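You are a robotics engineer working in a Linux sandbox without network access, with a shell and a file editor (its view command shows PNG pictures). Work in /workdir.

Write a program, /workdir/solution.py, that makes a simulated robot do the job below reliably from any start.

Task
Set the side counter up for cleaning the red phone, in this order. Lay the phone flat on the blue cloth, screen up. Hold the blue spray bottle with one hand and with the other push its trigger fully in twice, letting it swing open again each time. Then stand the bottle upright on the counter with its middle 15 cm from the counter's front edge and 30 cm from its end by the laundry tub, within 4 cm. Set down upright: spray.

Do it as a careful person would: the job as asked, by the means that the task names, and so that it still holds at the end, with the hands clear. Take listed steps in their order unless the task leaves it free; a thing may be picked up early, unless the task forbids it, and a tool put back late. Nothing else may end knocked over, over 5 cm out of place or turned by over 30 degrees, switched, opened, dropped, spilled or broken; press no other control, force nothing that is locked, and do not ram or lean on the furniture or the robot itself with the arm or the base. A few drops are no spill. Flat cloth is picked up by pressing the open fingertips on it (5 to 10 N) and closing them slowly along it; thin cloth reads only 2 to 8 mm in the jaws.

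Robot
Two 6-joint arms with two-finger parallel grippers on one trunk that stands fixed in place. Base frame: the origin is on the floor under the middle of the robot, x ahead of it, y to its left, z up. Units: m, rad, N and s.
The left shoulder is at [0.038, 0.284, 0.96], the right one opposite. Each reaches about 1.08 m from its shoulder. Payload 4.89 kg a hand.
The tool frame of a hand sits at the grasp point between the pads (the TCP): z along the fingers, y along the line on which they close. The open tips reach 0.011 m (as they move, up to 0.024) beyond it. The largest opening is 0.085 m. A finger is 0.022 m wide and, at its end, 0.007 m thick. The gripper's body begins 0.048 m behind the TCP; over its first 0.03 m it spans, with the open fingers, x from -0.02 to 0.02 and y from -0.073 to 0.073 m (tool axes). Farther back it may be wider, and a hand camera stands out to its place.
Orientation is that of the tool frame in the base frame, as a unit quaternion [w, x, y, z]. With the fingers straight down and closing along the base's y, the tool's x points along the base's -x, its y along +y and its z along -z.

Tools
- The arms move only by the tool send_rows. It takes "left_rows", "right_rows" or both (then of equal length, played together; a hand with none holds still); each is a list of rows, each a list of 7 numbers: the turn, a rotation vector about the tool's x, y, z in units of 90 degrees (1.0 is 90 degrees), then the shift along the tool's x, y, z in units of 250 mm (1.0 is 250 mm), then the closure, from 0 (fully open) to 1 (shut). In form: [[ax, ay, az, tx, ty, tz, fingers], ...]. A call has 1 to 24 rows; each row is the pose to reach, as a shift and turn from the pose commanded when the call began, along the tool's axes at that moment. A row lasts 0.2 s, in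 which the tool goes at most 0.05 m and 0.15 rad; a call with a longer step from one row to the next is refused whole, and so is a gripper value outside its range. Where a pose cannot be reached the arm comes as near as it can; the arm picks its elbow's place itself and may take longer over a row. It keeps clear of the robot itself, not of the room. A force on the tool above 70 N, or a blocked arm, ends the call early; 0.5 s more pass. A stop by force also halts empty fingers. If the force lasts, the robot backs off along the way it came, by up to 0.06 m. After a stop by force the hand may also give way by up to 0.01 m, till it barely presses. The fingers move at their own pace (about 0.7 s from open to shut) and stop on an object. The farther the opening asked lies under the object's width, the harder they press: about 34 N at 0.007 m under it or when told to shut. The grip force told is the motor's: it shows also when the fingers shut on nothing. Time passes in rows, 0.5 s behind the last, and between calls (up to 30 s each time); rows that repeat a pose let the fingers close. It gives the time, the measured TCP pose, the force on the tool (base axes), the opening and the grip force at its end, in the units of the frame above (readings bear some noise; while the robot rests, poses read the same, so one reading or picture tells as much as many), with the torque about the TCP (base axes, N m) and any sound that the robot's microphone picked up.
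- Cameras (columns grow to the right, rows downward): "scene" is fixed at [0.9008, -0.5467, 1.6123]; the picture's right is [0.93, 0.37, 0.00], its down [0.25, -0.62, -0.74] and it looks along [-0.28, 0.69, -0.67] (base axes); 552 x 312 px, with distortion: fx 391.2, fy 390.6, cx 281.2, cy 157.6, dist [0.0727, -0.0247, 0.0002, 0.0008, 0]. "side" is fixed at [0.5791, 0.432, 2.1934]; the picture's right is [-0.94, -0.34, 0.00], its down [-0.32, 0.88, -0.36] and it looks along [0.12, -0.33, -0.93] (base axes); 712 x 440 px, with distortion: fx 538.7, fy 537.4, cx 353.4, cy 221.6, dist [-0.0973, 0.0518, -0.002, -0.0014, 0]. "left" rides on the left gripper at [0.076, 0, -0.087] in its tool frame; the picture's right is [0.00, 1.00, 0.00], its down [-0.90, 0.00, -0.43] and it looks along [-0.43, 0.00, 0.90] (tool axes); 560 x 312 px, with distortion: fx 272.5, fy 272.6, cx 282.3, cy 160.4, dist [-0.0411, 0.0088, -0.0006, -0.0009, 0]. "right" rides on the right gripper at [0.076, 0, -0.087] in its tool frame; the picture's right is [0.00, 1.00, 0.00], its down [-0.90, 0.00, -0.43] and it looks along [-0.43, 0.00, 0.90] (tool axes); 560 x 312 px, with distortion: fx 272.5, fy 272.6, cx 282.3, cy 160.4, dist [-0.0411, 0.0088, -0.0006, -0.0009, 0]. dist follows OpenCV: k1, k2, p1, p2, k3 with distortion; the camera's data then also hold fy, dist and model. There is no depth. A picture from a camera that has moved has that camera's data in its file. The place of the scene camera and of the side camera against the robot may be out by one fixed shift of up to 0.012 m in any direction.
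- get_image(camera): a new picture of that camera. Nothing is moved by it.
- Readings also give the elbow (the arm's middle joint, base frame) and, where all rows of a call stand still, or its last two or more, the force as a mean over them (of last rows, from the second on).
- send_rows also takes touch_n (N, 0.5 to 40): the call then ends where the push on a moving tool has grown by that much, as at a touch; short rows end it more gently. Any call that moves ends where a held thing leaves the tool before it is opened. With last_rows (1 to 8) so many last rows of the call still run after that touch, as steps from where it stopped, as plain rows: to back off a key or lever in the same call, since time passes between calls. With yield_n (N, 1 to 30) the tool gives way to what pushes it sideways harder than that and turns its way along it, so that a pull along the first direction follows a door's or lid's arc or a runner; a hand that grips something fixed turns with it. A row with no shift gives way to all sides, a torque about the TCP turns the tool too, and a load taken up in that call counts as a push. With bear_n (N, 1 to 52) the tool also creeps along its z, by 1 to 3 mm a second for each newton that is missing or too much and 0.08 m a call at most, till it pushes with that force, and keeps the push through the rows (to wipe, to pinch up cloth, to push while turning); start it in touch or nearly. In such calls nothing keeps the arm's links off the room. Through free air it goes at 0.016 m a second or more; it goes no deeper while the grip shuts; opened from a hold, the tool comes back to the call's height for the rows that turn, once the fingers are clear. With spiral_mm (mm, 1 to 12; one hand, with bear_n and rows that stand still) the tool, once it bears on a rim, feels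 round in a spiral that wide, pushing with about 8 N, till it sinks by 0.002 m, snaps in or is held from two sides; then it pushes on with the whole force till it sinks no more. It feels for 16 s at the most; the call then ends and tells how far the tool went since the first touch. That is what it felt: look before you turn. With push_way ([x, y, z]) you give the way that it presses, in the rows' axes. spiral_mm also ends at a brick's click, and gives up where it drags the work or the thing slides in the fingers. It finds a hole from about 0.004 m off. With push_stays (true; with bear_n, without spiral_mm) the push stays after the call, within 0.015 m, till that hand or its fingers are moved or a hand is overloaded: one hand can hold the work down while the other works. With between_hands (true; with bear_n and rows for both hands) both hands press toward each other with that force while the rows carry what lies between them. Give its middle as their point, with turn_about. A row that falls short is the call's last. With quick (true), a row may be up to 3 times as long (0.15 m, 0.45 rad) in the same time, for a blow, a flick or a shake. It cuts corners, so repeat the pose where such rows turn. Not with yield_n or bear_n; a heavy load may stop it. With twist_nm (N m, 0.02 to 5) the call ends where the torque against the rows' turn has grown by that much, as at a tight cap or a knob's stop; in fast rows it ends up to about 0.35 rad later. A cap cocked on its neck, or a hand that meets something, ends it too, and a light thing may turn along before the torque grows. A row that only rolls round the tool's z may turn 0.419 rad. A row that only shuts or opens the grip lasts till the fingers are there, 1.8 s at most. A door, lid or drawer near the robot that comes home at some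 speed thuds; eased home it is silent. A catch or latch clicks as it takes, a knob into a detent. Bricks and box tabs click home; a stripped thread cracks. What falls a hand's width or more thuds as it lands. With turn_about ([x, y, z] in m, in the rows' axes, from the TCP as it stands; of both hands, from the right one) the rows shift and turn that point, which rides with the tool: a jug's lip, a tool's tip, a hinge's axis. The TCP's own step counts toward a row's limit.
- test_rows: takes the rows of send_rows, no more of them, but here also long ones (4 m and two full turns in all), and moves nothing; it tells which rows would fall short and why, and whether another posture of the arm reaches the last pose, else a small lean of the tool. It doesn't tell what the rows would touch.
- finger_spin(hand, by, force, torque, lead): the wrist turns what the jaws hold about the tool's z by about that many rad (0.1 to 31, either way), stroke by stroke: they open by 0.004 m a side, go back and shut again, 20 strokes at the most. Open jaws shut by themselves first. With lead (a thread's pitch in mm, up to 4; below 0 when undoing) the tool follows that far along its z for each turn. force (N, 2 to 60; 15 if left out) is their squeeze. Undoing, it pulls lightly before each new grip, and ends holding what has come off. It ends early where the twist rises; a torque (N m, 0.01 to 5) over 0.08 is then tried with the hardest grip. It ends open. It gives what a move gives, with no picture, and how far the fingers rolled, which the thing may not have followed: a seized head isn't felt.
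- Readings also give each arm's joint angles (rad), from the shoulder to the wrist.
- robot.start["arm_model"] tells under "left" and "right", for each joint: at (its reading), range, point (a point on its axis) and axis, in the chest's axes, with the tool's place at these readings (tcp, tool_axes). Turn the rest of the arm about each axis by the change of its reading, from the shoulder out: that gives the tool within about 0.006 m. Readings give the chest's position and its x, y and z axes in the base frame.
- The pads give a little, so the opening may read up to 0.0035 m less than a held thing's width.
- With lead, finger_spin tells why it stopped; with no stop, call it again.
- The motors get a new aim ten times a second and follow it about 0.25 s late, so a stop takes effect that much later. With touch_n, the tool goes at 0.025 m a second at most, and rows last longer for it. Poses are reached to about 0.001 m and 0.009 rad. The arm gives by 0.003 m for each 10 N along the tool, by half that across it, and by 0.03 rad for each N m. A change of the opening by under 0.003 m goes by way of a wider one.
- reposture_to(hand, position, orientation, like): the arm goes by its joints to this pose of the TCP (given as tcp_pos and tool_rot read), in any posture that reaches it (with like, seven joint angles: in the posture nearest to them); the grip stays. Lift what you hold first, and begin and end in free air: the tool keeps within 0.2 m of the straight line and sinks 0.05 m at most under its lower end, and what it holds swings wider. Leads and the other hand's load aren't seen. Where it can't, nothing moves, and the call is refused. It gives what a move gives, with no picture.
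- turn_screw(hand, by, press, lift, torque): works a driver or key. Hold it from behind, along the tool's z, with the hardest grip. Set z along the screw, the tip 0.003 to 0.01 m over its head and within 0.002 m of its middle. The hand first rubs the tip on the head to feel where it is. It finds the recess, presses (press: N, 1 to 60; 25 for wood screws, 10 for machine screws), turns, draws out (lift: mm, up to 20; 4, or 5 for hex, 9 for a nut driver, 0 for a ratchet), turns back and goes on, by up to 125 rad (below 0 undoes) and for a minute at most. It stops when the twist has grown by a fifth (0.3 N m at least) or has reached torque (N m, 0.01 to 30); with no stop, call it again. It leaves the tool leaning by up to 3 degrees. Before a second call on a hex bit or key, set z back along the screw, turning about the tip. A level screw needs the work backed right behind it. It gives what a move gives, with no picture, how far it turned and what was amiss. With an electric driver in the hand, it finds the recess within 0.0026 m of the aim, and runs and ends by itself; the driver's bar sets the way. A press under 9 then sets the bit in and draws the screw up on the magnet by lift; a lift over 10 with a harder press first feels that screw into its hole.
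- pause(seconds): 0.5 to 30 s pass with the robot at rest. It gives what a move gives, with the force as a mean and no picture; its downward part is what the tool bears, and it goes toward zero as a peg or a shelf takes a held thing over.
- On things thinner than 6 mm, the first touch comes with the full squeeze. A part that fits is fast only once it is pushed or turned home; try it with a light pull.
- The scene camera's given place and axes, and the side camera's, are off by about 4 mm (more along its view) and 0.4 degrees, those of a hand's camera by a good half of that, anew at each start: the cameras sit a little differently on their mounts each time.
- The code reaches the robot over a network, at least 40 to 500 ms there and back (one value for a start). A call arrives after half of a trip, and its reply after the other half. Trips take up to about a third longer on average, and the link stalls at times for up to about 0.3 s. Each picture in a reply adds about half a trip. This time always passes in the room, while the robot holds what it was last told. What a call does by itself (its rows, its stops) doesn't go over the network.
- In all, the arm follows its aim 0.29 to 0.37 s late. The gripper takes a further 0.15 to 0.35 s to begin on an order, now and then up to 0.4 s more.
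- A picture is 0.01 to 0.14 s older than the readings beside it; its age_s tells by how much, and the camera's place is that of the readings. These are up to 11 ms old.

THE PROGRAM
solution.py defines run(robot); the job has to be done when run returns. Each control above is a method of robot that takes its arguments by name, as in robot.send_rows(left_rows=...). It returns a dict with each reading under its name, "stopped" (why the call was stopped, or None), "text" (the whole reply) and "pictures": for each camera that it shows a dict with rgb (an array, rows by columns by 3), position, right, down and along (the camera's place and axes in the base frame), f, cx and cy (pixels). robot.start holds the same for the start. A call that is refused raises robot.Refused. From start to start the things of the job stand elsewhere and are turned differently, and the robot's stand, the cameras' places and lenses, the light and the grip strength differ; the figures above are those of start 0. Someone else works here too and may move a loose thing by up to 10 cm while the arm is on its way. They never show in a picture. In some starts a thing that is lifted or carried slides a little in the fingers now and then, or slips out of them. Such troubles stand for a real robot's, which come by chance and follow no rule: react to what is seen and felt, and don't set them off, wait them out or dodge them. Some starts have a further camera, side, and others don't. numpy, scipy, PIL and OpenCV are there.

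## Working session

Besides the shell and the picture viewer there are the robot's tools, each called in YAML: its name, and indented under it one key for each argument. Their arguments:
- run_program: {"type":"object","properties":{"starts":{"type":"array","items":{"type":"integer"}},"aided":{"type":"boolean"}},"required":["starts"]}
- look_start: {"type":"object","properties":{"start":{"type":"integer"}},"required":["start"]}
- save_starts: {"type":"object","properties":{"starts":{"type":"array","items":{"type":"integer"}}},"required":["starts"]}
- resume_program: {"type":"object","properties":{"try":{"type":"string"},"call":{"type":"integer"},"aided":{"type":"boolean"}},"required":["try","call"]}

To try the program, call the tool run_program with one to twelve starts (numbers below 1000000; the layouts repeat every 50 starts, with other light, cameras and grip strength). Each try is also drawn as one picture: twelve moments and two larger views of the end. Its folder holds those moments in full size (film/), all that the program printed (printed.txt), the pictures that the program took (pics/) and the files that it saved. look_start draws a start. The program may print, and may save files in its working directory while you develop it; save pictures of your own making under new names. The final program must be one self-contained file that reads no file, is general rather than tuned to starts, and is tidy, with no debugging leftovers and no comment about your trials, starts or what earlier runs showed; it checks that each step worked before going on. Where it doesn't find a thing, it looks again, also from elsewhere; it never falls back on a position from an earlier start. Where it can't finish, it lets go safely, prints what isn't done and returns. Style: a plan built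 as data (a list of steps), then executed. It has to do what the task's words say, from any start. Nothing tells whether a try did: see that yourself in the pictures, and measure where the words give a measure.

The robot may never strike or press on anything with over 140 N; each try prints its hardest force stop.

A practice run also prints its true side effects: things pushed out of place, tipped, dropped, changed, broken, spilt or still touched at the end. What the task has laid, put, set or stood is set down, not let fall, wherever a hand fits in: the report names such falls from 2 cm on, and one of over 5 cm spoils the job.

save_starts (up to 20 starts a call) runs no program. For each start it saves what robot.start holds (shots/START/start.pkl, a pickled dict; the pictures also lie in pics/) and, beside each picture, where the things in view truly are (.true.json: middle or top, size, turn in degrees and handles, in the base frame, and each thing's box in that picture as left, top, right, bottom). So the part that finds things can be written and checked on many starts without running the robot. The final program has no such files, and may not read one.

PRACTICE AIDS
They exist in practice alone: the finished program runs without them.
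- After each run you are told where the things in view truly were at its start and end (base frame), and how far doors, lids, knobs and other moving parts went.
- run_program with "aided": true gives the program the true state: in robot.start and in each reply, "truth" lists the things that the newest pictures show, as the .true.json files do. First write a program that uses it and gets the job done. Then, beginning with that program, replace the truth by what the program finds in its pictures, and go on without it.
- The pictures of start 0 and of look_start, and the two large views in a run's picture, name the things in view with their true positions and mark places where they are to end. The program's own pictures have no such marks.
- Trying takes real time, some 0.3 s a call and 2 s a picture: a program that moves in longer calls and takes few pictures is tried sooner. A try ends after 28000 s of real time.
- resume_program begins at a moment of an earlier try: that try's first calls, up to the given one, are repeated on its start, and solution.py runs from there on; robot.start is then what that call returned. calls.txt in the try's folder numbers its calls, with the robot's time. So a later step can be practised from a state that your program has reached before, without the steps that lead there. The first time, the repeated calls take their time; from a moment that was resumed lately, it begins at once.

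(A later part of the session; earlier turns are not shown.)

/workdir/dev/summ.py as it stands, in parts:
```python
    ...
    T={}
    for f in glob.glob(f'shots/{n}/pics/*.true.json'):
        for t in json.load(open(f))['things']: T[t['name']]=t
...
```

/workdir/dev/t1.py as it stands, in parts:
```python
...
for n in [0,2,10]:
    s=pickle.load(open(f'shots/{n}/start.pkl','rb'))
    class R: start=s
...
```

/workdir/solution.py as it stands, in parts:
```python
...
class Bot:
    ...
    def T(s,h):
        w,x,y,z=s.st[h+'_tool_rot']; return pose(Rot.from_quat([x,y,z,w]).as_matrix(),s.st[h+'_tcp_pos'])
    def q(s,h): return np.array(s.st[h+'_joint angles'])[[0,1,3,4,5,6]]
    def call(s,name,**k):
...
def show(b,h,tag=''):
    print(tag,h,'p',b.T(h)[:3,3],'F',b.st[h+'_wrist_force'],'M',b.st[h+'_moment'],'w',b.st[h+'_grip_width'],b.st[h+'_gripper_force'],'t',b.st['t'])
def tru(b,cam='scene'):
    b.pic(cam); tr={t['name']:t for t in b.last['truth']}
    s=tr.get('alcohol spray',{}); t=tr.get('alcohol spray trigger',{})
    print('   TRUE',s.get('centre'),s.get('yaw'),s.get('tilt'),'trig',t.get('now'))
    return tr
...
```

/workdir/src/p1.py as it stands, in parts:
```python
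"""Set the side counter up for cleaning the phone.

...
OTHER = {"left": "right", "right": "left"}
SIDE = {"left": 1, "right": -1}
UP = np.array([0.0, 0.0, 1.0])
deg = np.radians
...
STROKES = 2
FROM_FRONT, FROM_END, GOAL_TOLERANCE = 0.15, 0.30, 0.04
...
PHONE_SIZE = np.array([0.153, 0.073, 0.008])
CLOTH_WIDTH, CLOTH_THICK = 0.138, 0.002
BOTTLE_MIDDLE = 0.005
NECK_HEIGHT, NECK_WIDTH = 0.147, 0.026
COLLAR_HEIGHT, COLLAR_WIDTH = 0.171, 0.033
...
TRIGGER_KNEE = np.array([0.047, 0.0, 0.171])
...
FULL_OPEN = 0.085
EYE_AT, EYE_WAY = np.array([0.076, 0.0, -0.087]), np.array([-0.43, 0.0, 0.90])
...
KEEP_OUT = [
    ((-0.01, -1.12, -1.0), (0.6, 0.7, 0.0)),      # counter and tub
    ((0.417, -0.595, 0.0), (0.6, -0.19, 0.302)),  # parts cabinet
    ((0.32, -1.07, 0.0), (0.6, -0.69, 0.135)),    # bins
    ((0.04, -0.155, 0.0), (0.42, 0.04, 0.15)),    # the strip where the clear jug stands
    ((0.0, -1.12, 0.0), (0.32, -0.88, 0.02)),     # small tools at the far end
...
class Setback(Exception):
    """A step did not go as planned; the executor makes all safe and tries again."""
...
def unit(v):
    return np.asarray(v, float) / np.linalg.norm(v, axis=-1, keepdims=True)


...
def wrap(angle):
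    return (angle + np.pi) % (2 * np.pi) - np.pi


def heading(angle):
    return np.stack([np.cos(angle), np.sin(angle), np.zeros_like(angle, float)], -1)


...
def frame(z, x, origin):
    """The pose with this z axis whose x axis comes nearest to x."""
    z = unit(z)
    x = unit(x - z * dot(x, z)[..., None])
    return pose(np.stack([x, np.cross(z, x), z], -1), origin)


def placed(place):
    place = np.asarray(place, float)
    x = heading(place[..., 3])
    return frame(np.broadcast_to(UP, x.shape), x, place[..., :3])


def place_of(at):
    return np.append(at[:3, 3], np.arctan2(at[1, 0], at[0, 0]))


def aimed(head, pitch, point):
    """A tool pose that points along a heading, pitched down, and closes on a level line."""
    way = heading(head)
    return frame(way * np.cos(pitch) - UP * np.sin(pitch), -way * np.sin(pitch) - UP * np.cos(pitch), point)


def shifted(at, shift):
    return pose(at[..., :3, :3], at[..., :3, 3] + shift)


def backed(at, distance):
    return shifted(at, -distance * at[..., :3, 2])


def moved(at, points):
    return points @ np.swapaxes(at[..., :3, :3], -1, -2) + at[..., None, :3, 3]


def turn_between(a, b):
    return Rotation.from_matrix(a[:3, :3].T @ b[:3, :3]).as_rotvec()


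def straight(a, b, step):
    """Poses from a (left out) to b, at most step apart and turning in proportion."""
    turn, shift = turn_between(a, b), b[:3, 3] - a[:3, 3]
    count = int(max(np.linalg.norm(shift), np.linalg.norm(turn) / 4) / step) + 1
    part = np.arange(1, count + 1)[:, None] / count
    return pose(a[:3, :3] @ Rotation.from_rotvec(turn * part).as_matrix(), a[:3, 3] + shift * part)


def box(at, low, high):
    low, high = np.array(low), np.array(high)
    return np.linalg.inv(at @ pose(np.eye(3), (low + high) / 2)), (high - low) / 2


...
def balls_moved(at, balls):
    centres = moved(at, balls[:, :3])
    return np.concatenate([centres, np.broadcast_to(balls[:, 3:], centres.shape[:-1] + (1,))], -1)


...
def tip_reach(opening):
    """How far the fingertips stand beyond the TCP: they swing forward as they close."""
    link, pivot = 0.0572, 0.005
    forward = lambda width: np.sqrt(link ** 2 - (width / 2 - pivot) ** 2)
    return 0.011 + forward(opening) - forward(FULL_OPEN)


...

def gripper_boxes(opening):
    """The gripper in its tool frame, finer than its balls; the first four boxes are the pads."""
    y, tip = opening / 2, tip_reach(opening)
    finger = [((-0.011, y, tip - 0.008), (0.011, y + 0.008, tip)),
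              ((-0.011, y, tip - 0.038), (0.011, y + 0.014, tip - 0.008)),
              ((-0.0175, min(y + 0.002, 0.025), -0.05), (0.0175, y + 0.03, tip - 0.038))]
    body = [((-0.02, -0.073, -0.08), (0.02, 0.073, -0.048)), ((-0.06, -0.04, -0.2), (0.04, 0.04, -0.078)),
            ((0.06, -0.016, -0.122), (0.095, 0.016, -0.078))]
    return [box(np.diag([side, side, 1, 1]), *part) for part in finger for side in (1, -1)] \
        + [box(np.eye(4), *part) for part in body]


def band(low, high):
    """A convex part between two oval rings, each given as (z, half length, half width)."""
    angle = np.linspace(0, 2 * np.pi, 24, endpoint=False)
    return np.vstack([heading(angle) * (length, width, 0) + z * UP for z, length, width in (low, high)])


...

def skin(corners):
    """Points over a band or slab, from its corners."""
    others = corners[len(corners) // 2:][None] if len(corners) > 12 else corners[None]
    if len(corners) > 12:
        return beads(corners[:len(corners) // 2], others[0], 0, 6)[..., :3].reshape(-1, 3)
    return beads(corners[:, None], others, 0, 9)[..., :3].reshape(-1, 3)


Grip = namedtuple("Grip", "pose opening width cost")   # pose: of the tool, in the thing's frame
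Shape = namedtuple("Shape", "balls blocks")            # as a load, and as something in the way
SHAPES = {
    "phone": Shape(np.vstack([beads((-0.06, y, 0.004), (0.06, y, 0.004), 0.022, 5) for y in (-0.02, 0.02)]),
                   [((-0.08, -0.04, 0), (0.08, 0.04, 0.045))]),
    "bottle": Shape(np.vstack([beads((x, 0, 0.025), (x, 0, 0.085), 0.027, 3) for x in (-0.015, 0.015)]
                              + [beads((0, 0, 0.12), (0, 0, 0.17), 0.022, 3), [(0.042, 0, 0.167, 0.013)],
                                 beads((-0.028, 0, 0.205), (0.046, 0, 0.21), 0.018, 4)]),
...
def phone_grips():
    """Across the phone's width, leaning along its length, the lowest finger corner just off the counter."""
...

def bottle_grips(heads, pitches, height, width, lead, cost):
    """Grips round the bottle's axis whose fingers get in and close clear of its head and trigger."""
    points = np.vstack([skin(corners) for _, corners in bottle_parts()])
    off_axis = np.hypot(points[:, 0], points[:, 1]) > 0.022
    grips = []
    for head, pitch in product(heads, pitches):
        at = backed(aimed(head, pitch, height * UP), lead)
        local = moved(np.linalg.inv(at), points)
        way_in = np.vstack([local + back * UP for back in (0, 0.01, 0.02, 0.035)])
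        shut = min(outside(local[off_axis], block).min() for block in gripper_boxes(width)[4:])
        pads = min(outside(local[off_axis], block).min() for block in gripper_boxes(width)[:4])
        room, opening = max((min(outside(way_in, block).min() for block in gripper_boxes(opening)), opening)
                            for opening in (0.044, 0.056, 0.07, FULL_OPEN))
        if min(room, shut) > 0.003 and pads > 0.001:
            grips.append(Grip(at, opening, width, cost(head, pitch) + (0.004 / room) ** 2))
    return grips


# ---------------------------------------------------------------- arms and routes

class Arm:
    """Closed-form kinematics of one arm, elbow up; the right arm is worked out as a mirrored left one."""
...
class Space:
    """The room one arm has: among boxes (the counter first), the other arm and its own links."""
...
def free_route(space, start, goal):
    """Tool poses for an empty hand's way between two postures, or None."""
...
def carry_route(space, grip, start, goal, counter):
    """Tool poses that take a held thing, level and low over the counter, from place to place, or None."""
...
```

```bash
cd /workdir; mkdir -p dev/old; cp src/p1.py dev/old/p1_fine.py; python3 - <<'E'
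import re
s=open('src/p1.py').read()
# drop the fine gripper model: the grips it allowed are listed directly
a=s.index('def gripper_boxes'); b=s.index('def band(')
s=s[:a]+s[b:]
a=s.index('def skin('); b=s.index('Grip = namedtuple')
s=s[:a]+s[b:]
a=s.index('def bottle_grips'); b=s.index('# ---------------------------------------------------------------- arms')
s=s[:a]+'''def collar_grips():
    """Round the bottle's collar from behind or above: the trigger stays free and its push goes into the pads."""
    return [Grip(backed(aimed(0.0, pitch, COLLAR_HEIGHT * UP), 0.013), opening, COLLAR_WIDTH,
                 0.5 * (pitch - deg(30)) ** 2 + 0.5 * (opening < FULL_OPEN))
            for pitch in deg(np.arange(20, 101, 10)) for opening in (FULL_OPEN, 0.056)]


def neck_grips():
    """Round the bottle's neck, from every side on which the fingers pass its head and trigger."""
    ways = [(head, pitch) for head in (-60, -45, -30, -15, 0, 15, 30, 45, 60, 180) for pitch in (12, 18)]
    ways += [(-70, 12), (70, 12)]
    return [Grip(backed(aimed(deg(head), deg(pitch), NECK_HEIGHT * UP), 0.012), opening, NECK_WIDTH,
                 0.5 * (abs(head) == 70) + 0.5 * (opening < FULL_OPEN))
            for head, pitch in ways for opening in (FULL_OPEN, 0.05)]


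'''+s[b:]
open('src/p1.py','w').write(s)
E
cat > src/p3.py <<'E'

# ---------------------------------------------------------------- moving

class Body:
    """The robot's readings and its elementary moves."""

    def __init__(self, robot):
        self.robot, self.now = robot, dict(robot.start)
        self.arms = {hand: Arm(robot.start, hand) for hand in HANDS}
        self.closure = {hand: 0.0 for hand in HANDS}

    def call(self, name, **arguments):
        try:
            reply = getattr(self.robot, name)(**arguments)
        except self.robot.Refused as refusal:
            raise Setback(f"{name} was refused: {refusal}")
        self.now.update(reply)
        return reply

    def tool(self, hand):
        w, x, y, z = self.now[hand + "_tool_rot"]
        return pose(Rotation.from_quat([x, y, z, w]).as_matrix(), self.now[hand + "_tcp_pos"])

    def joints(self, hand):
        return np.delete(self.now[hand + "_joint angles"], 2)

    def width(self, hand):
        return self.now[hand + "_grip_width"]

    def balls(self, hand):
        return self.arms[hand].balls(self.joints(hand), self.width(hand))

    def force(self, hand, seconds=0.5):
        return np.array(self.call("pause", seconds=seconds)[hand + "_wrist_force"])

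    def send(self, hand, poses, **guards):
        """Play poses as rows; gives the reason for an early stop, if any."""
        for first in range(0, len(poses), 24):
            steps = np.linalg.inv(self.tool(hand)) @ np.asarray(poses[first:first + 24])
            turns = Rotation.from_matrix(steps[:, :3, :3]).as_rotvec() / (np.pi / 2)
            rows = np.column_stack([turns, steps[:, :3, 3] / 0.25, np.full(len(steps), self.closure[hand])])
            stopped = self.call("send_rows", **{hand + "_rows": rows.tolist()}, **guards)["stopped"]
            if stopped:
                return stopped
        return None

    def follow(self, hand, poses, step):
        """Go along close-set poses, about step a row."""
        rows, last = [], self.tool(hand)
        for here, ahead in zip(poses, poses[1:]):
            if np.linalg.norm(ahead[:3, 3] - last[:3, 3]) > step \
                    or np.linalg.norm(turn_between(last, ahead)) > min(5 * step, 0.14):
                rows.append(here)
                last = here
        stopped = self.send(hand, rows + [poses[-1]])
        if stopped:
            raise Setback(stopped)

    def slide(self, hand, to, step=0.015):
        """Go straight to a pose, and close in on it if the arm has not quite got there."""
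        self.follow(hand, straight(self.tool(hand), to, step / 4), step)
        if np.linalg.norm(self.tool(hand)[:3, 3] - to[:3, 3]) > 0.0015:
            self.follow(hand, straight(self.tool(hand), to, 0.001), 0.003)

    def feel(self, hand, to, newtons):
        """Creep toward a pose until something pushes back; tells whether it did."""
        return bool(self.send(hand, straight(self.tool(hand), to, 0.002), touch_n=newtons))

    def fingers(self, hand, opening):
        self.closure[hand] = float(1 - opening / FULL_OPEN)
        self.call("send_rows", **{hand + "_rows": [[0, 0, 0, 0, 0, 0, self.closure[hand]]]})


def looking(eye, target):
    """The tool pose that puts its camera at eye, looking at target, upside down as on a hand pointing down."""
    eye = np.array(eye)
    return frame(target - eye, np.array([-1.0, 0, -0.5]), eye) \
        @ np.linalg.inv(frame(EYE_WAY, np.array([1.0, 0, 0]), EYE_AT))


# ---------------------------------------------------------------- the job

# Where the left hand's camera looks from and to (mirrored for the right); at the first a hand waits.
VIEWPOINTS = [((0.40, 0.40, 1.42), (0.85, 0.12, 0.9)), ((0.52, 0.20, 1.42), (0.88, 0.08, 0.9)),
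              ((0.48, 0.32, 1.36), (0.72, 0.30, 0.9))]
LOOKS_FROM = {"phone": (0.08, 0.025), "bottle": (0.12, 0.05, 0.0)}   # distances back from the grip
LIFT = 0.03
ALL_YAWS = deg(np.arange(-180, 180, 15))

Hold = namedtuple("Hold", "hand name grip")


class Job:
    def __init__(self, robot):
        self.body = Body(robot)
        self.eyes = Eyes(self.body)
        self.counter = None    # pose of its front corner by the tub, x into the counter
        self.places = {}
        self.held = None
        self.strokes = 0

    # ---- room to move

    def space(self, hand, opening, without=None, load=None, other=None):
        """The room for one arm, with the other one as it stands unless its balls are given."""
        if self.counter is None:
            blocks = [box(np.eye(4), (0.6, -2, 0), (2, 2, 1.0))]
        else:
            blocks = [box(self.counter, *corners) for corners in KEEP_OUT]
        for name, shape in SHAPES.items():
            if name in self.places and name != without:
                blocks += [box(placed(self.places[name]), *corners) for corners in shape.blocks]
        other = self.body.balls(OTHER[hand]) if other is None else other
        return Space(self.body.arms[hand], blocks, other, opening, load)

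    def viewpoint(self, hand, index):
        return looking(*np.array(VIEWPOINTS[index]) * (1, SIDE[hand], 1))

    def waiting(self, hand):
        arm = self.body.arms[hand]
        return arm.balls(arm.joints(self.viewpoint(hand, 0)), FULL_OPEN)

    def travel(self, hand, to):
        """Take an empty hand to a pose, clear of everything."""
        here = self.body.tool(hand)
        if np.linalg.norm(here[:3, 3] - to[:3, 3]) < 0.005 and np.linalg.norm(turn_between(here, to)) < 0.02:
            return
        goal = self.body.arms[hand].joints(to)
        space = self.space(hand, self.body.width(hand))
        way = free_route(space, self.body.joints(hand), goal) if np.isfinite(goal).all() else None
        if way is None:
            raise Setback(f"no clear way for the {hand} hand")
        self.body.follow(hand, way, 0.04)

    def retire(self, hand):
        self.travel(hand, self.viewpoint(hand, 0))
        if self.body.closure[hand]:
            self.body.fingers(hand, FULL_OPEN)

    def on_counter(self, inward, along, yaws):
        """Places on the counter, so far from its front edge and from its end by the tub."""
        spots = [(self.counter @ (x, -y, 0, 1))[:3] for x, y in product(inward, along)]
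        return np.array([(*spot, place_of(self.counter)[3] + yaw) for spot, yaw in product(spots, yaws)])

    # ---- choosing grips and ways

    def plan_carry(self, hand, name, grip, start, ends, with_way=True):
        """The best of the ends (places, extra costs) to carry a thing to: (cost, place, way), or None."""
        places, extra = ends
        other = self.waiting(OTHER[hand])
        loaded = self.space(hand, grip.width, name, balls_moved(np.linalg.inv(grip.pose), SHAPES[name].balls), other)
        empty = self.space(hand, grip.opening, name, other=other)
        down = placed(places) @ grip.pose
        costs = extra + loaded.cost(down, True) + np.linalg.norm(places[:, :2] - start[:2], axis=1) \
            + 0.2 * np.abs(wrap(places[:, 3] - start[3]))
        some = np.isfinite(costs)
        costs[some] += 0.3 * (empty.cost(down[some], True) + loaded.cost(shifted(down[some], LIFT * UP), True)
                              + empty.cost(backed(down[some], LOOKS_FROM[name][0])))
        raised = np.append(LIFT * UP, 0)
        for index in np.argsort(costs)[:np.isfinite(costs).sum()][:16:3]:
            way = carry_route(loaded, grip.pose, start + raised, places[index] + raised, self.counter) \
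                if with_way else ()
            if way is not None:
                return costs[index], places[index], way
        return None

    def pick_cost(self, hand, name, grip, places):
        space = self.space(hand, grip.opening, name, other=self.waiting(OTHER[hand]))
        at = placed(places) @ grip.pose
        return grip.cost + space.cost(at, True) + 0.3 * (space.cost(shifted(at, LIFT * UP), True)
                                                         + space.cost(backed(at, LOOKS_FROM[name][0])))

    def choose(self, name, grips, legs, limit=np.inf):
        """The best hand and grip to take a thing with and carry it to each of the legs' ends, or None."""
        def total(hand, grip, with_way):
            start = self.places[name]
            cost = float(self.pick_cost(hand, name, grip, start))
            for ends in legs:
                plan = self.plan_carry(hand, name, grip, start, ends(hand), with_way) if cost < limit else None
                if plan is None:
                    return np.inf
                cost, start = cost + plan[0], plan[1]
            return cost

        options = sorted(((total(hand, grip, False), hand, grip) for hand, grip in product(HANDS, grips)),
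                         key=lambda option: option[0])
        for cost, hand, grip in options[:8]:
            if cost < limit and total(hand, grip, True) < limit:
                return Hold(hand, name, grip)
        return None

    # ---- handling

    def survey(self):
        """Find the counter and the things, from more viewpoints while something is missing."""
        self.eyes.survey(self)

    def take(self, hold):
        """Go in for a thing, looking at it on the way, grip it and lift it."""
        hand, name, grip = hold
        body = self.body
        self.retire(OTHER[hand])
        target = lambda: placed(self.places[name]) @ grip.pose
        self.travel(hand, backed(target(), LOOKS_FROM[name][0]))
        if grip.opening < FULL_OPEN:
            body.fingers(hand, grip.opening)
        self.engaged = hand, name
        for back in LOOKS_FROM[name]:
            body.slide(hand, backed(target(), back))
            self.look_again(name, hand)
        if name == "phone":
            self.straddle_phone(hand, target())
        else:
            body.slide(hand, target())
        unloaded = body.force(hand)
        body.fingers(hand, 0)
        self.held, self.unloaded = Hold(hand, name, grip._replace(
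            pose=np.linalg.inv(placed(self.places[name])) @ body.tool(hand))), unloaded
        self.check_held(weight=False)
        body.slide(hand, shifted(body.tool(hand), LIFT * UP), 0.008)
        self.check_held()

    def look_again(self, name, hand):
        """Fit a thing's place to a close picture; it is a setback if the thing is no longer there."""
        place = self.eyes.refit(name, self.places[name], hand)
        if place is None:
            raise Setback(f"the {name} is not where it was")
        self.places[name] = place

    def straddle_phone(self, hand, grip_at):
        """Feel for the counter beside the phone, then draw back so that the closing tips just clear it."""
        body = self.body
        swing = tip_reach(PHONE_SIZE[1]) - tip_reach(FULL_OPEN)
        body.slide(hand, backed(grip_at, 0.01), 0.008)
        if not body.feel(hand, backed(grip_at, -swing - 0.012), 3):
            raise Setback("the counter was not felt beside the phone")
        touch = body.tool(hand)
        tips = moved(touch, np.array([(x, 0, tip_reach(FULL_OPEN)) for x in (-0.011, 0.011)]))
        print("TOUCH", tips[:, 2].min(), touch[2, 2], body.now[hand + "_wrist_force"])
        body.slide(hand, backed(touch, swing + 0.001), 0.003)

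    def check_held(self, weight=True):
        hand, name, grip = self.held
        load = (self.unloaded - self.body.force(hand))[2]
        print("HELD", name, self.body.width(hand), round(load, 2), self.body.now[hand + "_gripper_force"])
        self.eyes.note(hand)
        if abs(self.body.width(hand) - grip.width) > 0.005:
            raise Setback(f"the {name} is not properly between the fingers")

    def carry(self, ends):
        hand, name, grip = self.held
        start = place_of(self.body.tool(hand) @ np.linalg.inv(grip.pose)) - np.append(LIFT * UP, 0)
        plan = self.plan_carry(hand, name, grip, start, ends(hand))
        if plan is None:
            raise Setback(f"no clear way to carry the {name}")
        try:
            self.body.follow(hand, plan[2], 0.016)
        finally:
            self.places[name] = place_of(self.body.tool(hand) @ np.linalg.inv(grip.pose))
        self.check_held()

    def set_down(self):
        """Lower what is held until the counter bears it, let go and draw back."""
        hand, name, grip = self.held
        body = self.body
        place = place_of(body.tool(hand) @ np.linalg.inv(grip.pose))
        place[2] = self.counter[2, 3]
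        down = placed(place) @ grip.pose
        felt = body.feel(hand, shifted(down, -0.008 * UP), 5)
        print("DOWN", felt, body.tool(hand)[2, 3] - down[2, 3], body.now[hand + "_wrist_force"])
        self.eyes.note(hand)
        body.fingers(hand, grip.opening)
        self.held, self.places[name] = None, place
        self.disengage()

    def disengage(self):
        hand, name = self.engaged
        self.body.slide(hand, backed(self.body.tool(hand), LOOKS_FROM[name][0]))
        self.engaged = None
        self.eyes.note(hand)

    def shift(self, hold, ends):
        self.take(hold)
        self.carry(ends)
        self.set_down()
        self.look_again(hold.name, hold.hand)

    # ---- where things go

    def cloth_ends(self, _):
        yaws = ALL_YAWS + self.places["cloth"][3]
        places = np.array([(*self.places["cloth"][:2], self.counter[2, 3] + CLOTH_THICK, yaw) for yaw in yaws])
        return places, np.zeros(len(places))

    def pump_ends(self, hand):
        """Over the middle of the counter, the nozzle pointing ahead and across toward the other hand."""
        yaws = -SIDE[hand] * deg(np.arange(25, 76, 10))
        places = self.on_counter((0.12, 0.16, 0.2), (0.38, 0.42, 0.46), yaws)
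        costs = np.array([self.plan_push(OTHER[hand], placed(place + np.append(LIFT * UP, 0)), False)[0]
                          for place in places])
        return places, costs

    def goal_ends(self, _):
        places = self.on_counter([FROM_FRONT], [FROM_END], ALL_YAWS)
        places[:, :3] -= BOTTLE_MIDDLE * heading(places[:, 3])
        return places, np.zeros(len(places))

    def regrip_ends(self):
        """Places from which the bottle is easily taken by its collar."""
        places = self.on_counter((0.12, 0.17, 0.22), (0.38, 0.44), ALL_YAWS)
        costs = np.min([self.pick_cost(hand, "bottle", grip, places)
                        + 0.4 * np.abs(wrap(places[:, 3] + SIDE[hand] * deg(50)))
                        for hand in HANDS for grip in collar_grips()[:10:2]], axis=0)
        return lambda _: (places, costs)

    # ---- the trigger

    def plan_push(self, hand, bottle, holder_in_place=True):
        """The best pose for shut fingers to lie against the trigger: (cost, pose in the bottle's frame)."""
        other = None if holder_in_place else np.zeros((1, 4))
        space = self.space(hand, 0.0, "bottle", other=other)
        options = []
        for pitch in deg([20, 28, 36]):
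            top = TRIGGER_KNEE + (0.0105, 0, -0.011 / np.cos(pitch))
            at = backed(aimed(np.pi + SIDE[hand] * deg(75), pitch, top), 0.01)
            options.append(at)
        ats = bottle @ np.array(options)
        costs = space.cost(shifted(ats, -0.012 * bottle[:3, 0])) + space.cost(shifted(backed(ats, 0.1), 0.02 * bottle[:3, 0]))
        return costs.min() / 2, options[costs.argmin()]

    # ---- the steps

    def lay_phone(self):
        hold = self.choose("phone", phone_grips(), [self.cloth_ends])
        if hold is None:
            raise Setback("no way to bring the phone to the cloth")
        self.shift(hold, self.cloth_ends)
        self.retire(hold.hand)

    def hold_bottle(self):
        legs = [self.pump_ends, self.goal_ends]
        hold = self.choose("bottle", collar_grips(), legs, limit=8)
        if hold is None:
            ends = self.regrip_ends()
            first = self.choose("bottle", neck_grips() + collar_grips(), [ends])
            if first is None:
                raise Setback("no way to take the bottle")
            self.shift(first, ends)
            hold = self.choose("bottle", collar_grips(), legs)
            if hold is None:
                raise Setback("no way to take the bottle by its collar")
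        self.take(hold)
        self.carry(self.pump_ends)

    def pump(self):
        body, holder = self.body, self.held.hand
        hand = OTHER[holder]
        bottle = body.tool(holder) @ np.linalg.inv(self.held.grip.pose)
        cost, touch = self.plan_push(hand, bottle)
        if not np.isfinite(cost):
            raise Setback("no way to reach the trigger")
        before = lambda gap: shifted(bottle @ touch, gap * bottle[:3, 0])
        body.fingers(hand, 0)
        self.travel(hand, backed(before(0.02), 0.1))
        bottle, _ = self.eyes.held_bottle(bottle, hand)
        body.slide(hand, before(0.02))
        bottle, _ = self.eyes.held_bottle(bottle, hand)
        free = body.force(hand)
        while self.strokes < STROKES:
            body.slide(hand, before(0.002), 0.004)
            for _ in range(14):
                body.send(hand, [shifted(body.tool(hand), -0.003 * bottle[:3, 0])])
                push = (body.force(hand) - free) @ bottle[:3, 0]
                print("PUSH", round(push, 1), ((body.tool(hand) - body.tool(holder))[:3, 3] @ bottle[:3, 0]).round(4))
                self.eyes.held_bottle(bottle, hand)
                if push > 19:
                    break
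            self.strokes += 1
            body.slide(hand, before(0.02), 0.005)
            bottle, _ = self.eyes.held_bottle(bottle, hand)
        body.slide(hand, backed(before(0.02), 0.1))
        self.retire(hand)

    def stand_bottle(self):
        self.carry(self.goal_ends)
        hand = self.held.hand
        self.set_down()
        self.retire(hand)
        self.eyes.survey(self)


PLAN = [
    ("find the counter and the things", Job.survey),
    ("lay the phone on the cloth", Job.lay_phone),
    ("hold the bottle", Job.hold_bottle),
    ("push the trigger twice", Job.pump),
    ("stand the bottle in its place", Job.stand_bottle),
]


def run(robot):
    job = Job(robot)
    try:
        for title, step in PLAN:
            print("STEP", title, job.body.now["t"])
            step(job)
    except Setback as setback:
        print("SETBACK", setback)
        for _ in range(2):
            job.eyes.look(job.eyes.cameras)
            job.body.call("pause", seconds=1)
    finally:
        job.eyes.save()
E
cat > dev/p2_truth.py <<'E'

import pickle
np.set_printoptions(precision=4, suppress=True, linewidth=200)


class Eyes:
    """Aided stand-in: takes the pictures, answers from the truth."""
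    def __init__(self, body):
        self.body, self.log, self.truth = body, [], {}
        self.cameras = list(body.now["pictures"])
        self.absorb(body.now, "start")

    def absorb(self, reply, tag):
        fresh = {t["name"]: t for t in reply.get("truth", [])}
        self.truth.update(fresh)
        for cam, pic in reply["pictures"].items():
            self.log.append(dict(cam=cam, tag=tag, pic=pic, truth=fresh, st={k: v for k, v in self.body.now.items() if k not in ("pictures", "truth", "text")}))
        f = lambda n: (fresh[n]["centre"], fresh[n].get("yaw"), fresh[n].get("tilt")) if n in fresh else None
        print("   T", tag, list(reply["pictures"]), self.body.now["t"], "ph", f("red phone"), "cl", fresh.get("screen cloth", {}).get("centre"), "bo", f("alcohol spray"), fresh.get("alcohol spray trigger", {}).get("now"))

    def look(self, cams, tag="look"):
        for cam in cams:
            self.absorb(self.body.call("get_image", camera=cam), tag)

    def place(self, name):
        if name == "phone":
            t = self.truth["red phone"]; return np.array([*t["centre"][:2], t["centre"][2] - 0.004, deg(t["yaw"] + 90)])
        if name == "cloth":
            t = self.truth["screen cloth"]; d = np.subtract(t["corners"][0], t["corners"][1]); return np.array([*t["centre"][:2], 0.896, np.arctan2(d[1], d[0])])
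        t = self.truth["alcohol spray"]; yaw = deg(t["yaw"] + 180)
        return np.append(np.array(t["centre"]) - 0.0095 * heading(yaw) - 0.1122 * UP, yaw)

    def survey(self, job):
        for index in ((2, 1, 0) if job.counter is None else (0,)):
            for hand in HANDS:
                job.travel(hand, job.viewpoint(hand, index)); self.look([hand], f"view{index}")
            if job.counter is None:
                job.counter = placed([0.6, self.truth["side counter"]["top"][1] + 0.38, 0.896, 0])
                job.places = {n: self.place(n) for n in ("phone", "cloth", "bottle")}
        self.look([c for c in self.cameras if c not in HANDS], "view0")
        job.places = {n: self.place(n) for n in ("phone", "cloth", "bottle")}

    def refit(self, name, place, hand):
        self.look([hand], "refit " + name)
        new = self.place(name)
        if np.linalg.norm(new[:2] - place[:2]) > 0.02: return None
        if name == "phone": new[3] = place[3] + wrap(2 * (new[3] - place[3])) / 2
        return new

    def note(self, hand):
        self.look([hand], "note")

    def held_bottle(self, bottle, hand):
        self.look([hand], "held")
        t, g = self.truth["alcohol spray"], self.truth.get("alcohol spray trigger")
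        c = np.array(t["centre"]); a = np.array(g["axis"]); a = unit(a * np.sign(a @ bottle[:3, 1]))
        v = np.array(g["pivot"]) - c; v = unit(v - a * (v @ a))
        z = Rotation.from_rotvec(-a * np.arctan2(0.027, 0.0908)).apply(v)
        at = frame(z, np.cross(a, z), c)
        return shifted(at, at[:3, :3] @ [-0.0095, 0, -0.1122]), deg(g["now"])

    def save(self):
        pickle.dump(self.log, open("log.pkl", "wb"))
E
cat > dev/fake.py <<'E'
"""kinematic dry run of the aided build, on saved or random layouts"""
import sys,json,glob,pickle,time,io,contextlib,importlib.util
import numpy as np
def load(path='solution.py'):
    sp=importlib.util.spec_from_file_location('sol',path); m=importlib.util.module_from_spec(sp); sp.loader.exec_module(m); return m
class Fake:
    class Refused(Exception): pass
    def __init__(s,m,n,seed=None):
        s.m=m; s.start=pickle.load(open(f'shots/{n}/start.pkl','rb')); T={}
        for f in glob.glob(f'shots/{n}/pics/*.true.json'):
            for t in json.load(open(f))['things']: T[t['name']]=t
        s.T=T; s.dy=T['side counter']['top'][1]-0.13
        p=T['red phone']; b=T['alcohol spray']; yaw=np.radians(b['yaw']+180)
        s.P={'phone':m.placed([*p['centre'][:2],0.896,np.radians(p['yaw']+90)]),'bottle':m.placed([*(np.array(b['centre'])-0.0095*m.heading(yaw))[:2],0.896,yaw])}
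        if seed is not None:
            r=np.random.default_rng(seed); cl=np.array(T['screen cloth']['centre'][:2])
            while 1:
                a=np.array([r.uniform(0.64,0.95),r.uniform(-0.03,0.28)+s.dy]); c=np.array([r.uniform(0.64,0.99),r.uniform(-0.08,0.28)+s.dy]); ya,yc=r.uniform(-np.pi,np.pi,2)
                if np.linalg.norm(a-c)>0.14 and np.linalg.norm(a-cl)>0.17 and np.linalg.norm(c-cl)>0.118 and c[0]+0.026+0.033*max(np.cos(yc),-0.5*np.cos(yc))<1.017: break
            s.P={'phone':m.placed([*a,0.896,ya]),'bottle':m.placed([*c,0.896,yc])}
        s.P0={k:m.place_of(v).round(3) for k,v in s.P.items()}
        s.hold=None; s.st=dict(s.start); s.arms={h:m.Arm(s.start,h) for h in m.HANDS}; s.start['truth']=s.truth(); s.rows=0; s.picks=[]; s.cl={'left':0,'right':0}
    def truth(s):
        m=s.m; T=s.T; p=m.place_of(s.P['phone']); T['red phone'].update(centre=list((p[:3]+[0,0,0.004]).round(4)),yaw=round(np.degrees(p[3])-90,1))
        B=s.P['bottle']; T['alcohol spray'].update(centre=list((B@[0.0095,0,0.1122,1])[:3].round(4)),yaw=round(np.degrees(m.place_of(B)[3])+180,1))
        T['alcohol spray trigger'].update(axis=list(B[:3,1]),pivot=list((B@[0.0365,0,0.203,1])[:3]))
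        return [dict(t) for t in T.values()]
    def tool(s,h):
        w,x,y,z=s.st[h+'_tool_rot']; return s.m.pose(s.m.Rotation.from_quat([x,y,z,w]).as_matrix(),s.st[h+'_tcp_pos'])
    def send_rows(s,**k):
        m=s.m; s.st['stopped']=None
        for h in m.HANDS:
            if h+'_rows' not in k: continue
            B=s.tool(h); last=np.eye(4); assert len(k[h+'_rows'])<=24
            for r in k[h+'_rows']:
                D=m.pose(m.Rotation.from_rotvec(np.array(r[:3])*np.pi/2).as_matrix(),np.array(r[3:6])*0.25)
                assert np.linalg.norm(D[:3,3]-last[:3,3])<0.05 and np.linalg.norm(m.turn_between(D,last))<0.15,'long row'
                last=D; T=B@D; s.rows+=1; s.st['t']=round(s.st['t']+0.2,1)
                if 'touch_n' in k:
                    low=(T@s.hold[2])[2,3] if s.hold and s.hold[0]==h else m.moved(T,np.array([(x,0,0.011) for x in(-0.011,0.011)]))[:,2].min()
                    if low<0.896: T=m.shifted(T,[0,0,0.896-low]); s.st['stopped']='touch'
                a=s.arms[h]; lo,hi=a.low.copy(),a.high.copy(); a.low=lo-0.08; a.high=hi+0.08; q=a.joints(T); a.low,a.high=lo,hi
                assert np.isfinite(q).all(),'unreachable row'
                x,y,z,w=m.Rotation.from_matrix(T[:3,:3]).as_quat()
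                s.st[h+'_tcp_pos']=list(T[:3,3]); s.st[h+'_tool_rot']=[w,x,y,z]; s.st[h+'_joint angles']=list(np.insert(q,2,0))
                if s.hold and s.hold[0]==h: s.P[s.hold[1]]=T@s.hold[2]
                if s.st['stopped']: break
            c=r[6]
            if c!=s.cl[h]:
                s.cl[h]=c; w=0.085*(1-c)
                if s.hold and s.hold[0]==h: s.hold=None
                if c==1:
                    for n,pt,ww in(('phone',[0,0,0.015,1],0.073),('bottle',[0,0,0.171,1],0.033),('bottle',[0,0,0.147,1],0.026)):
                        if np.linalg.norm((s.P[n]@pt)[:3]-T[:3,3])<0.018:
                            s.hold=(h,n,np.linalg.inv(T)@s.P[n]); w=ww; z=s.hold[2][2,:3]; s.picks.append(f'{h[0]}:{n}{ww*1000:.0f} p{np.degrees(np.arcsin(-T[2,2])):.0f} h{np.degrees(np.arctan2(z[1],z[0])):.0f}'); break
                s.st[h+'_grip_width']=w
        return s.out()
    def out(s):
        m=s.m
        for h in m.HANDS:
            F=np.zeros(3)
            if s.hold and s.hold[0]==h and s.P[s.hold[1]][2,3]>0.9: F[2]=-{'phone':1.8,'bottle':5.3}[s.hold[1]]
            if s.hold and s.hold[0]!=h and s.hold[1]=='bottle':
                p=(np.linalg.inv(s.P['bottle'])@s.tool(h))[:3,3]
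                if abs(p[1])<0.03 and p[0]<0.06: F=s.P['bottle'][:3,0]*(5+(0.06-p[0])*900)
            s.st[h+'_wrist_force']=list(F)
        return dict(s.st,pictures={},truth=s.truth())
    def get_image(s,camera): return dict(s.out(),pictures={camera:None})
    def pause(s,**k): return s.out()
def one(a):
    m=load(a[2]); m.Eyes.save=lambda s:0; f=Fake(m,a[0],a[1]); buf=io.StringIO(); t=time.time()
    try:
        with contextlib.redirect_stdout(buf): m.run(f)
    except Exception as e:
        import traceback; buf.write('SETBACK crash '+traceback.format_exc().replace('\n',' | ')[-700:])
    bad=[l for l in buf.getvalue().split('\n') if 'SETBACK' in l or 'etback' in l or 'not done' in l.lower()]
    return f'{a[0]} {a[1]} {time.time()-t:.0f}s rows {f.rows} ph {f.P0["phone"][[0,1,3]]} bo {f.P0["bottle"][[0,1,3]]} {f.picks} {bad}'
if __name__=='__main__':
    from multiprocessing import Pool
    a,b=int(sys.argv[2]),int(sys.argv[3])
    jobs=[(n%20,n if sys.argv[1]=='rand' else None,sys.argv[4] if len(sys.argv)>4 else 'solution.py') for n in range(a,b)]
    with Pool(2) as p:
        for r in p.imap(one,jobs): print(r,flush=True)
E
cat src/p1.py dev/p2_truth.py src/p3.py > solution.py; export OMP_NUM_THREADS=1 OPENBLAS_NUM_THREADS=1; python3 dev/fake.py saved 0 20
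```

```text
0 None 10s rows 32 ph [ 0.929  0.218 -1.222] bo [ 0.734 -0.052  0.349] [] ['SETBACK no way to bring the phone to the cloth']
1 None 8s rows 306 ph [0.67  0.166 1.606] bo [0.887 0.078 0.82 ] ['r:phone73 p84 h-0', 'r:bottle33 p30 h0'] []
2 None 7s rows 298 ph [ 0.722  0.13  -1.484] bo [ 0.879  0.262 -0.244] ['l:phone73 p84 h-0', 'l:bottle33 p40 h-0'] []
3 None 59s rows 31 ph [ 0.817  0.191 -0.803] bo [ 0.733 -0.023 -1.99 ] [] ['SETBACK no way to bring the phone to the cloth']
4 None 10s rows 377 ph [0.669 0.092 1.222] bo [0.915 0.066 2.234] ['r:phone73 p90 h-0', 'r:bottle26 p18 h-60', 'r:bottle33 p30 h-0'] []
5 None 9s rows 382 ph [0.886 0.116 3.142] bo [ 0.99   0.022 -1.571] ['l:phone73 p78 h180', 'l:bottle26 p12 h70', 'l:bottle33 p50 h-0'] []
6 None 8s rows 311 ph [0.759 0.086 1.187] bo [0.884 0.033 0.803] ['r:phone73 p84 h0', 'r:bottle33 p30 h-0'] []
7 None 11s rows 373 ph [0.663 0.203 2.81 ] bo [0.898 0.027 1.815] ['l:phone73 p78 h180', 'r:bottle26 p18 h-45', 'r:bottle33 p30 h0'] []
8 None 8s rows 296 ph [0.705 0.115 1.082] bo [ 0.828 -0.019  1.239] ['r:phone73 p84 h-0', 'r:bottle33 p40 h0'] []
9 None 11s rows 311 ph [0.682 0.091 2.461] bo [0.937 0.056 0.436] ['r:phone73 p90 h-0', 'r:bottle33 p30 h0'] []
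10 None 11s rows 322 ph [ 0.873  0.187 -0.908] bo [ 0.91   0.046 -0.471] ['l:phone73 p78 h-0', 'l:bottle33 p40 h0'] []
11 None 8s rows 298 ph [0.781 0.021 2.321] bo [ 0.932 -0.079 -0.576] ['r:phone73 p84 h180', 'l:bottle33 p30 h-0'] []
12 None 11s rows 296 ph [ 0.72   0.112 -1.257] bo [ 0.843  0.045 -0.175] ['l:phone73 p78 h-0', 'l:bottle33 p30 h0'] []
13 None 12s rows 373 ph [ 0.795  0.159 -0.96 ] bo [ 0.849 -0.059  2.007] ['l:phone73 p78 h-0', 'r:bottle26 p18 h-60', 'r:bottle33 p30 h0'] []
14 None 7s rows 301 ph [0.689 0.211 2.409] bo [ 0.838  0.    -1.379] ['l:phone73 p84 h-180', 'l:bottle33 p50 h0'] []
15 None 19s rows 318 ph [0.681 0.154 1.955] bo [ 0.636 -0.038 -0.384] ['l:phone73 p48 h-180', 'l:bottle33 p30 h-0'] []
16 None 8s rows 299 ph [ 0.643  0.138 -1.222] bo [ 0.88   0.094 -0.838] ['r:phone73 p90 h0', 'l:bottle33 p50 h-0'] []
17 None 1s rows 31 ph [ 0.893  0.151 -0.209] bo [ 0.657  0.063 -1.693] [] ['SETBACK no way to bring the phone to the cloth']
18 None 14s rows 379 ph [ 0.733 -0.026  0.314] bo [ 0.94   0.006 -3.054] ['r:phone73 p90 h0', 'r:bottle26 p18 h180', 'l:bottle33 p50 h0'] []
19 None 17s rows 397 ph [ 0.909 -0.024 -1.274] bo [ 0.898  0.208 -1.902] ['l:phone73 p60 h-0', 'r:bottle26 p18 h-180', 'l:bottle33 p50 h0'] []
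```

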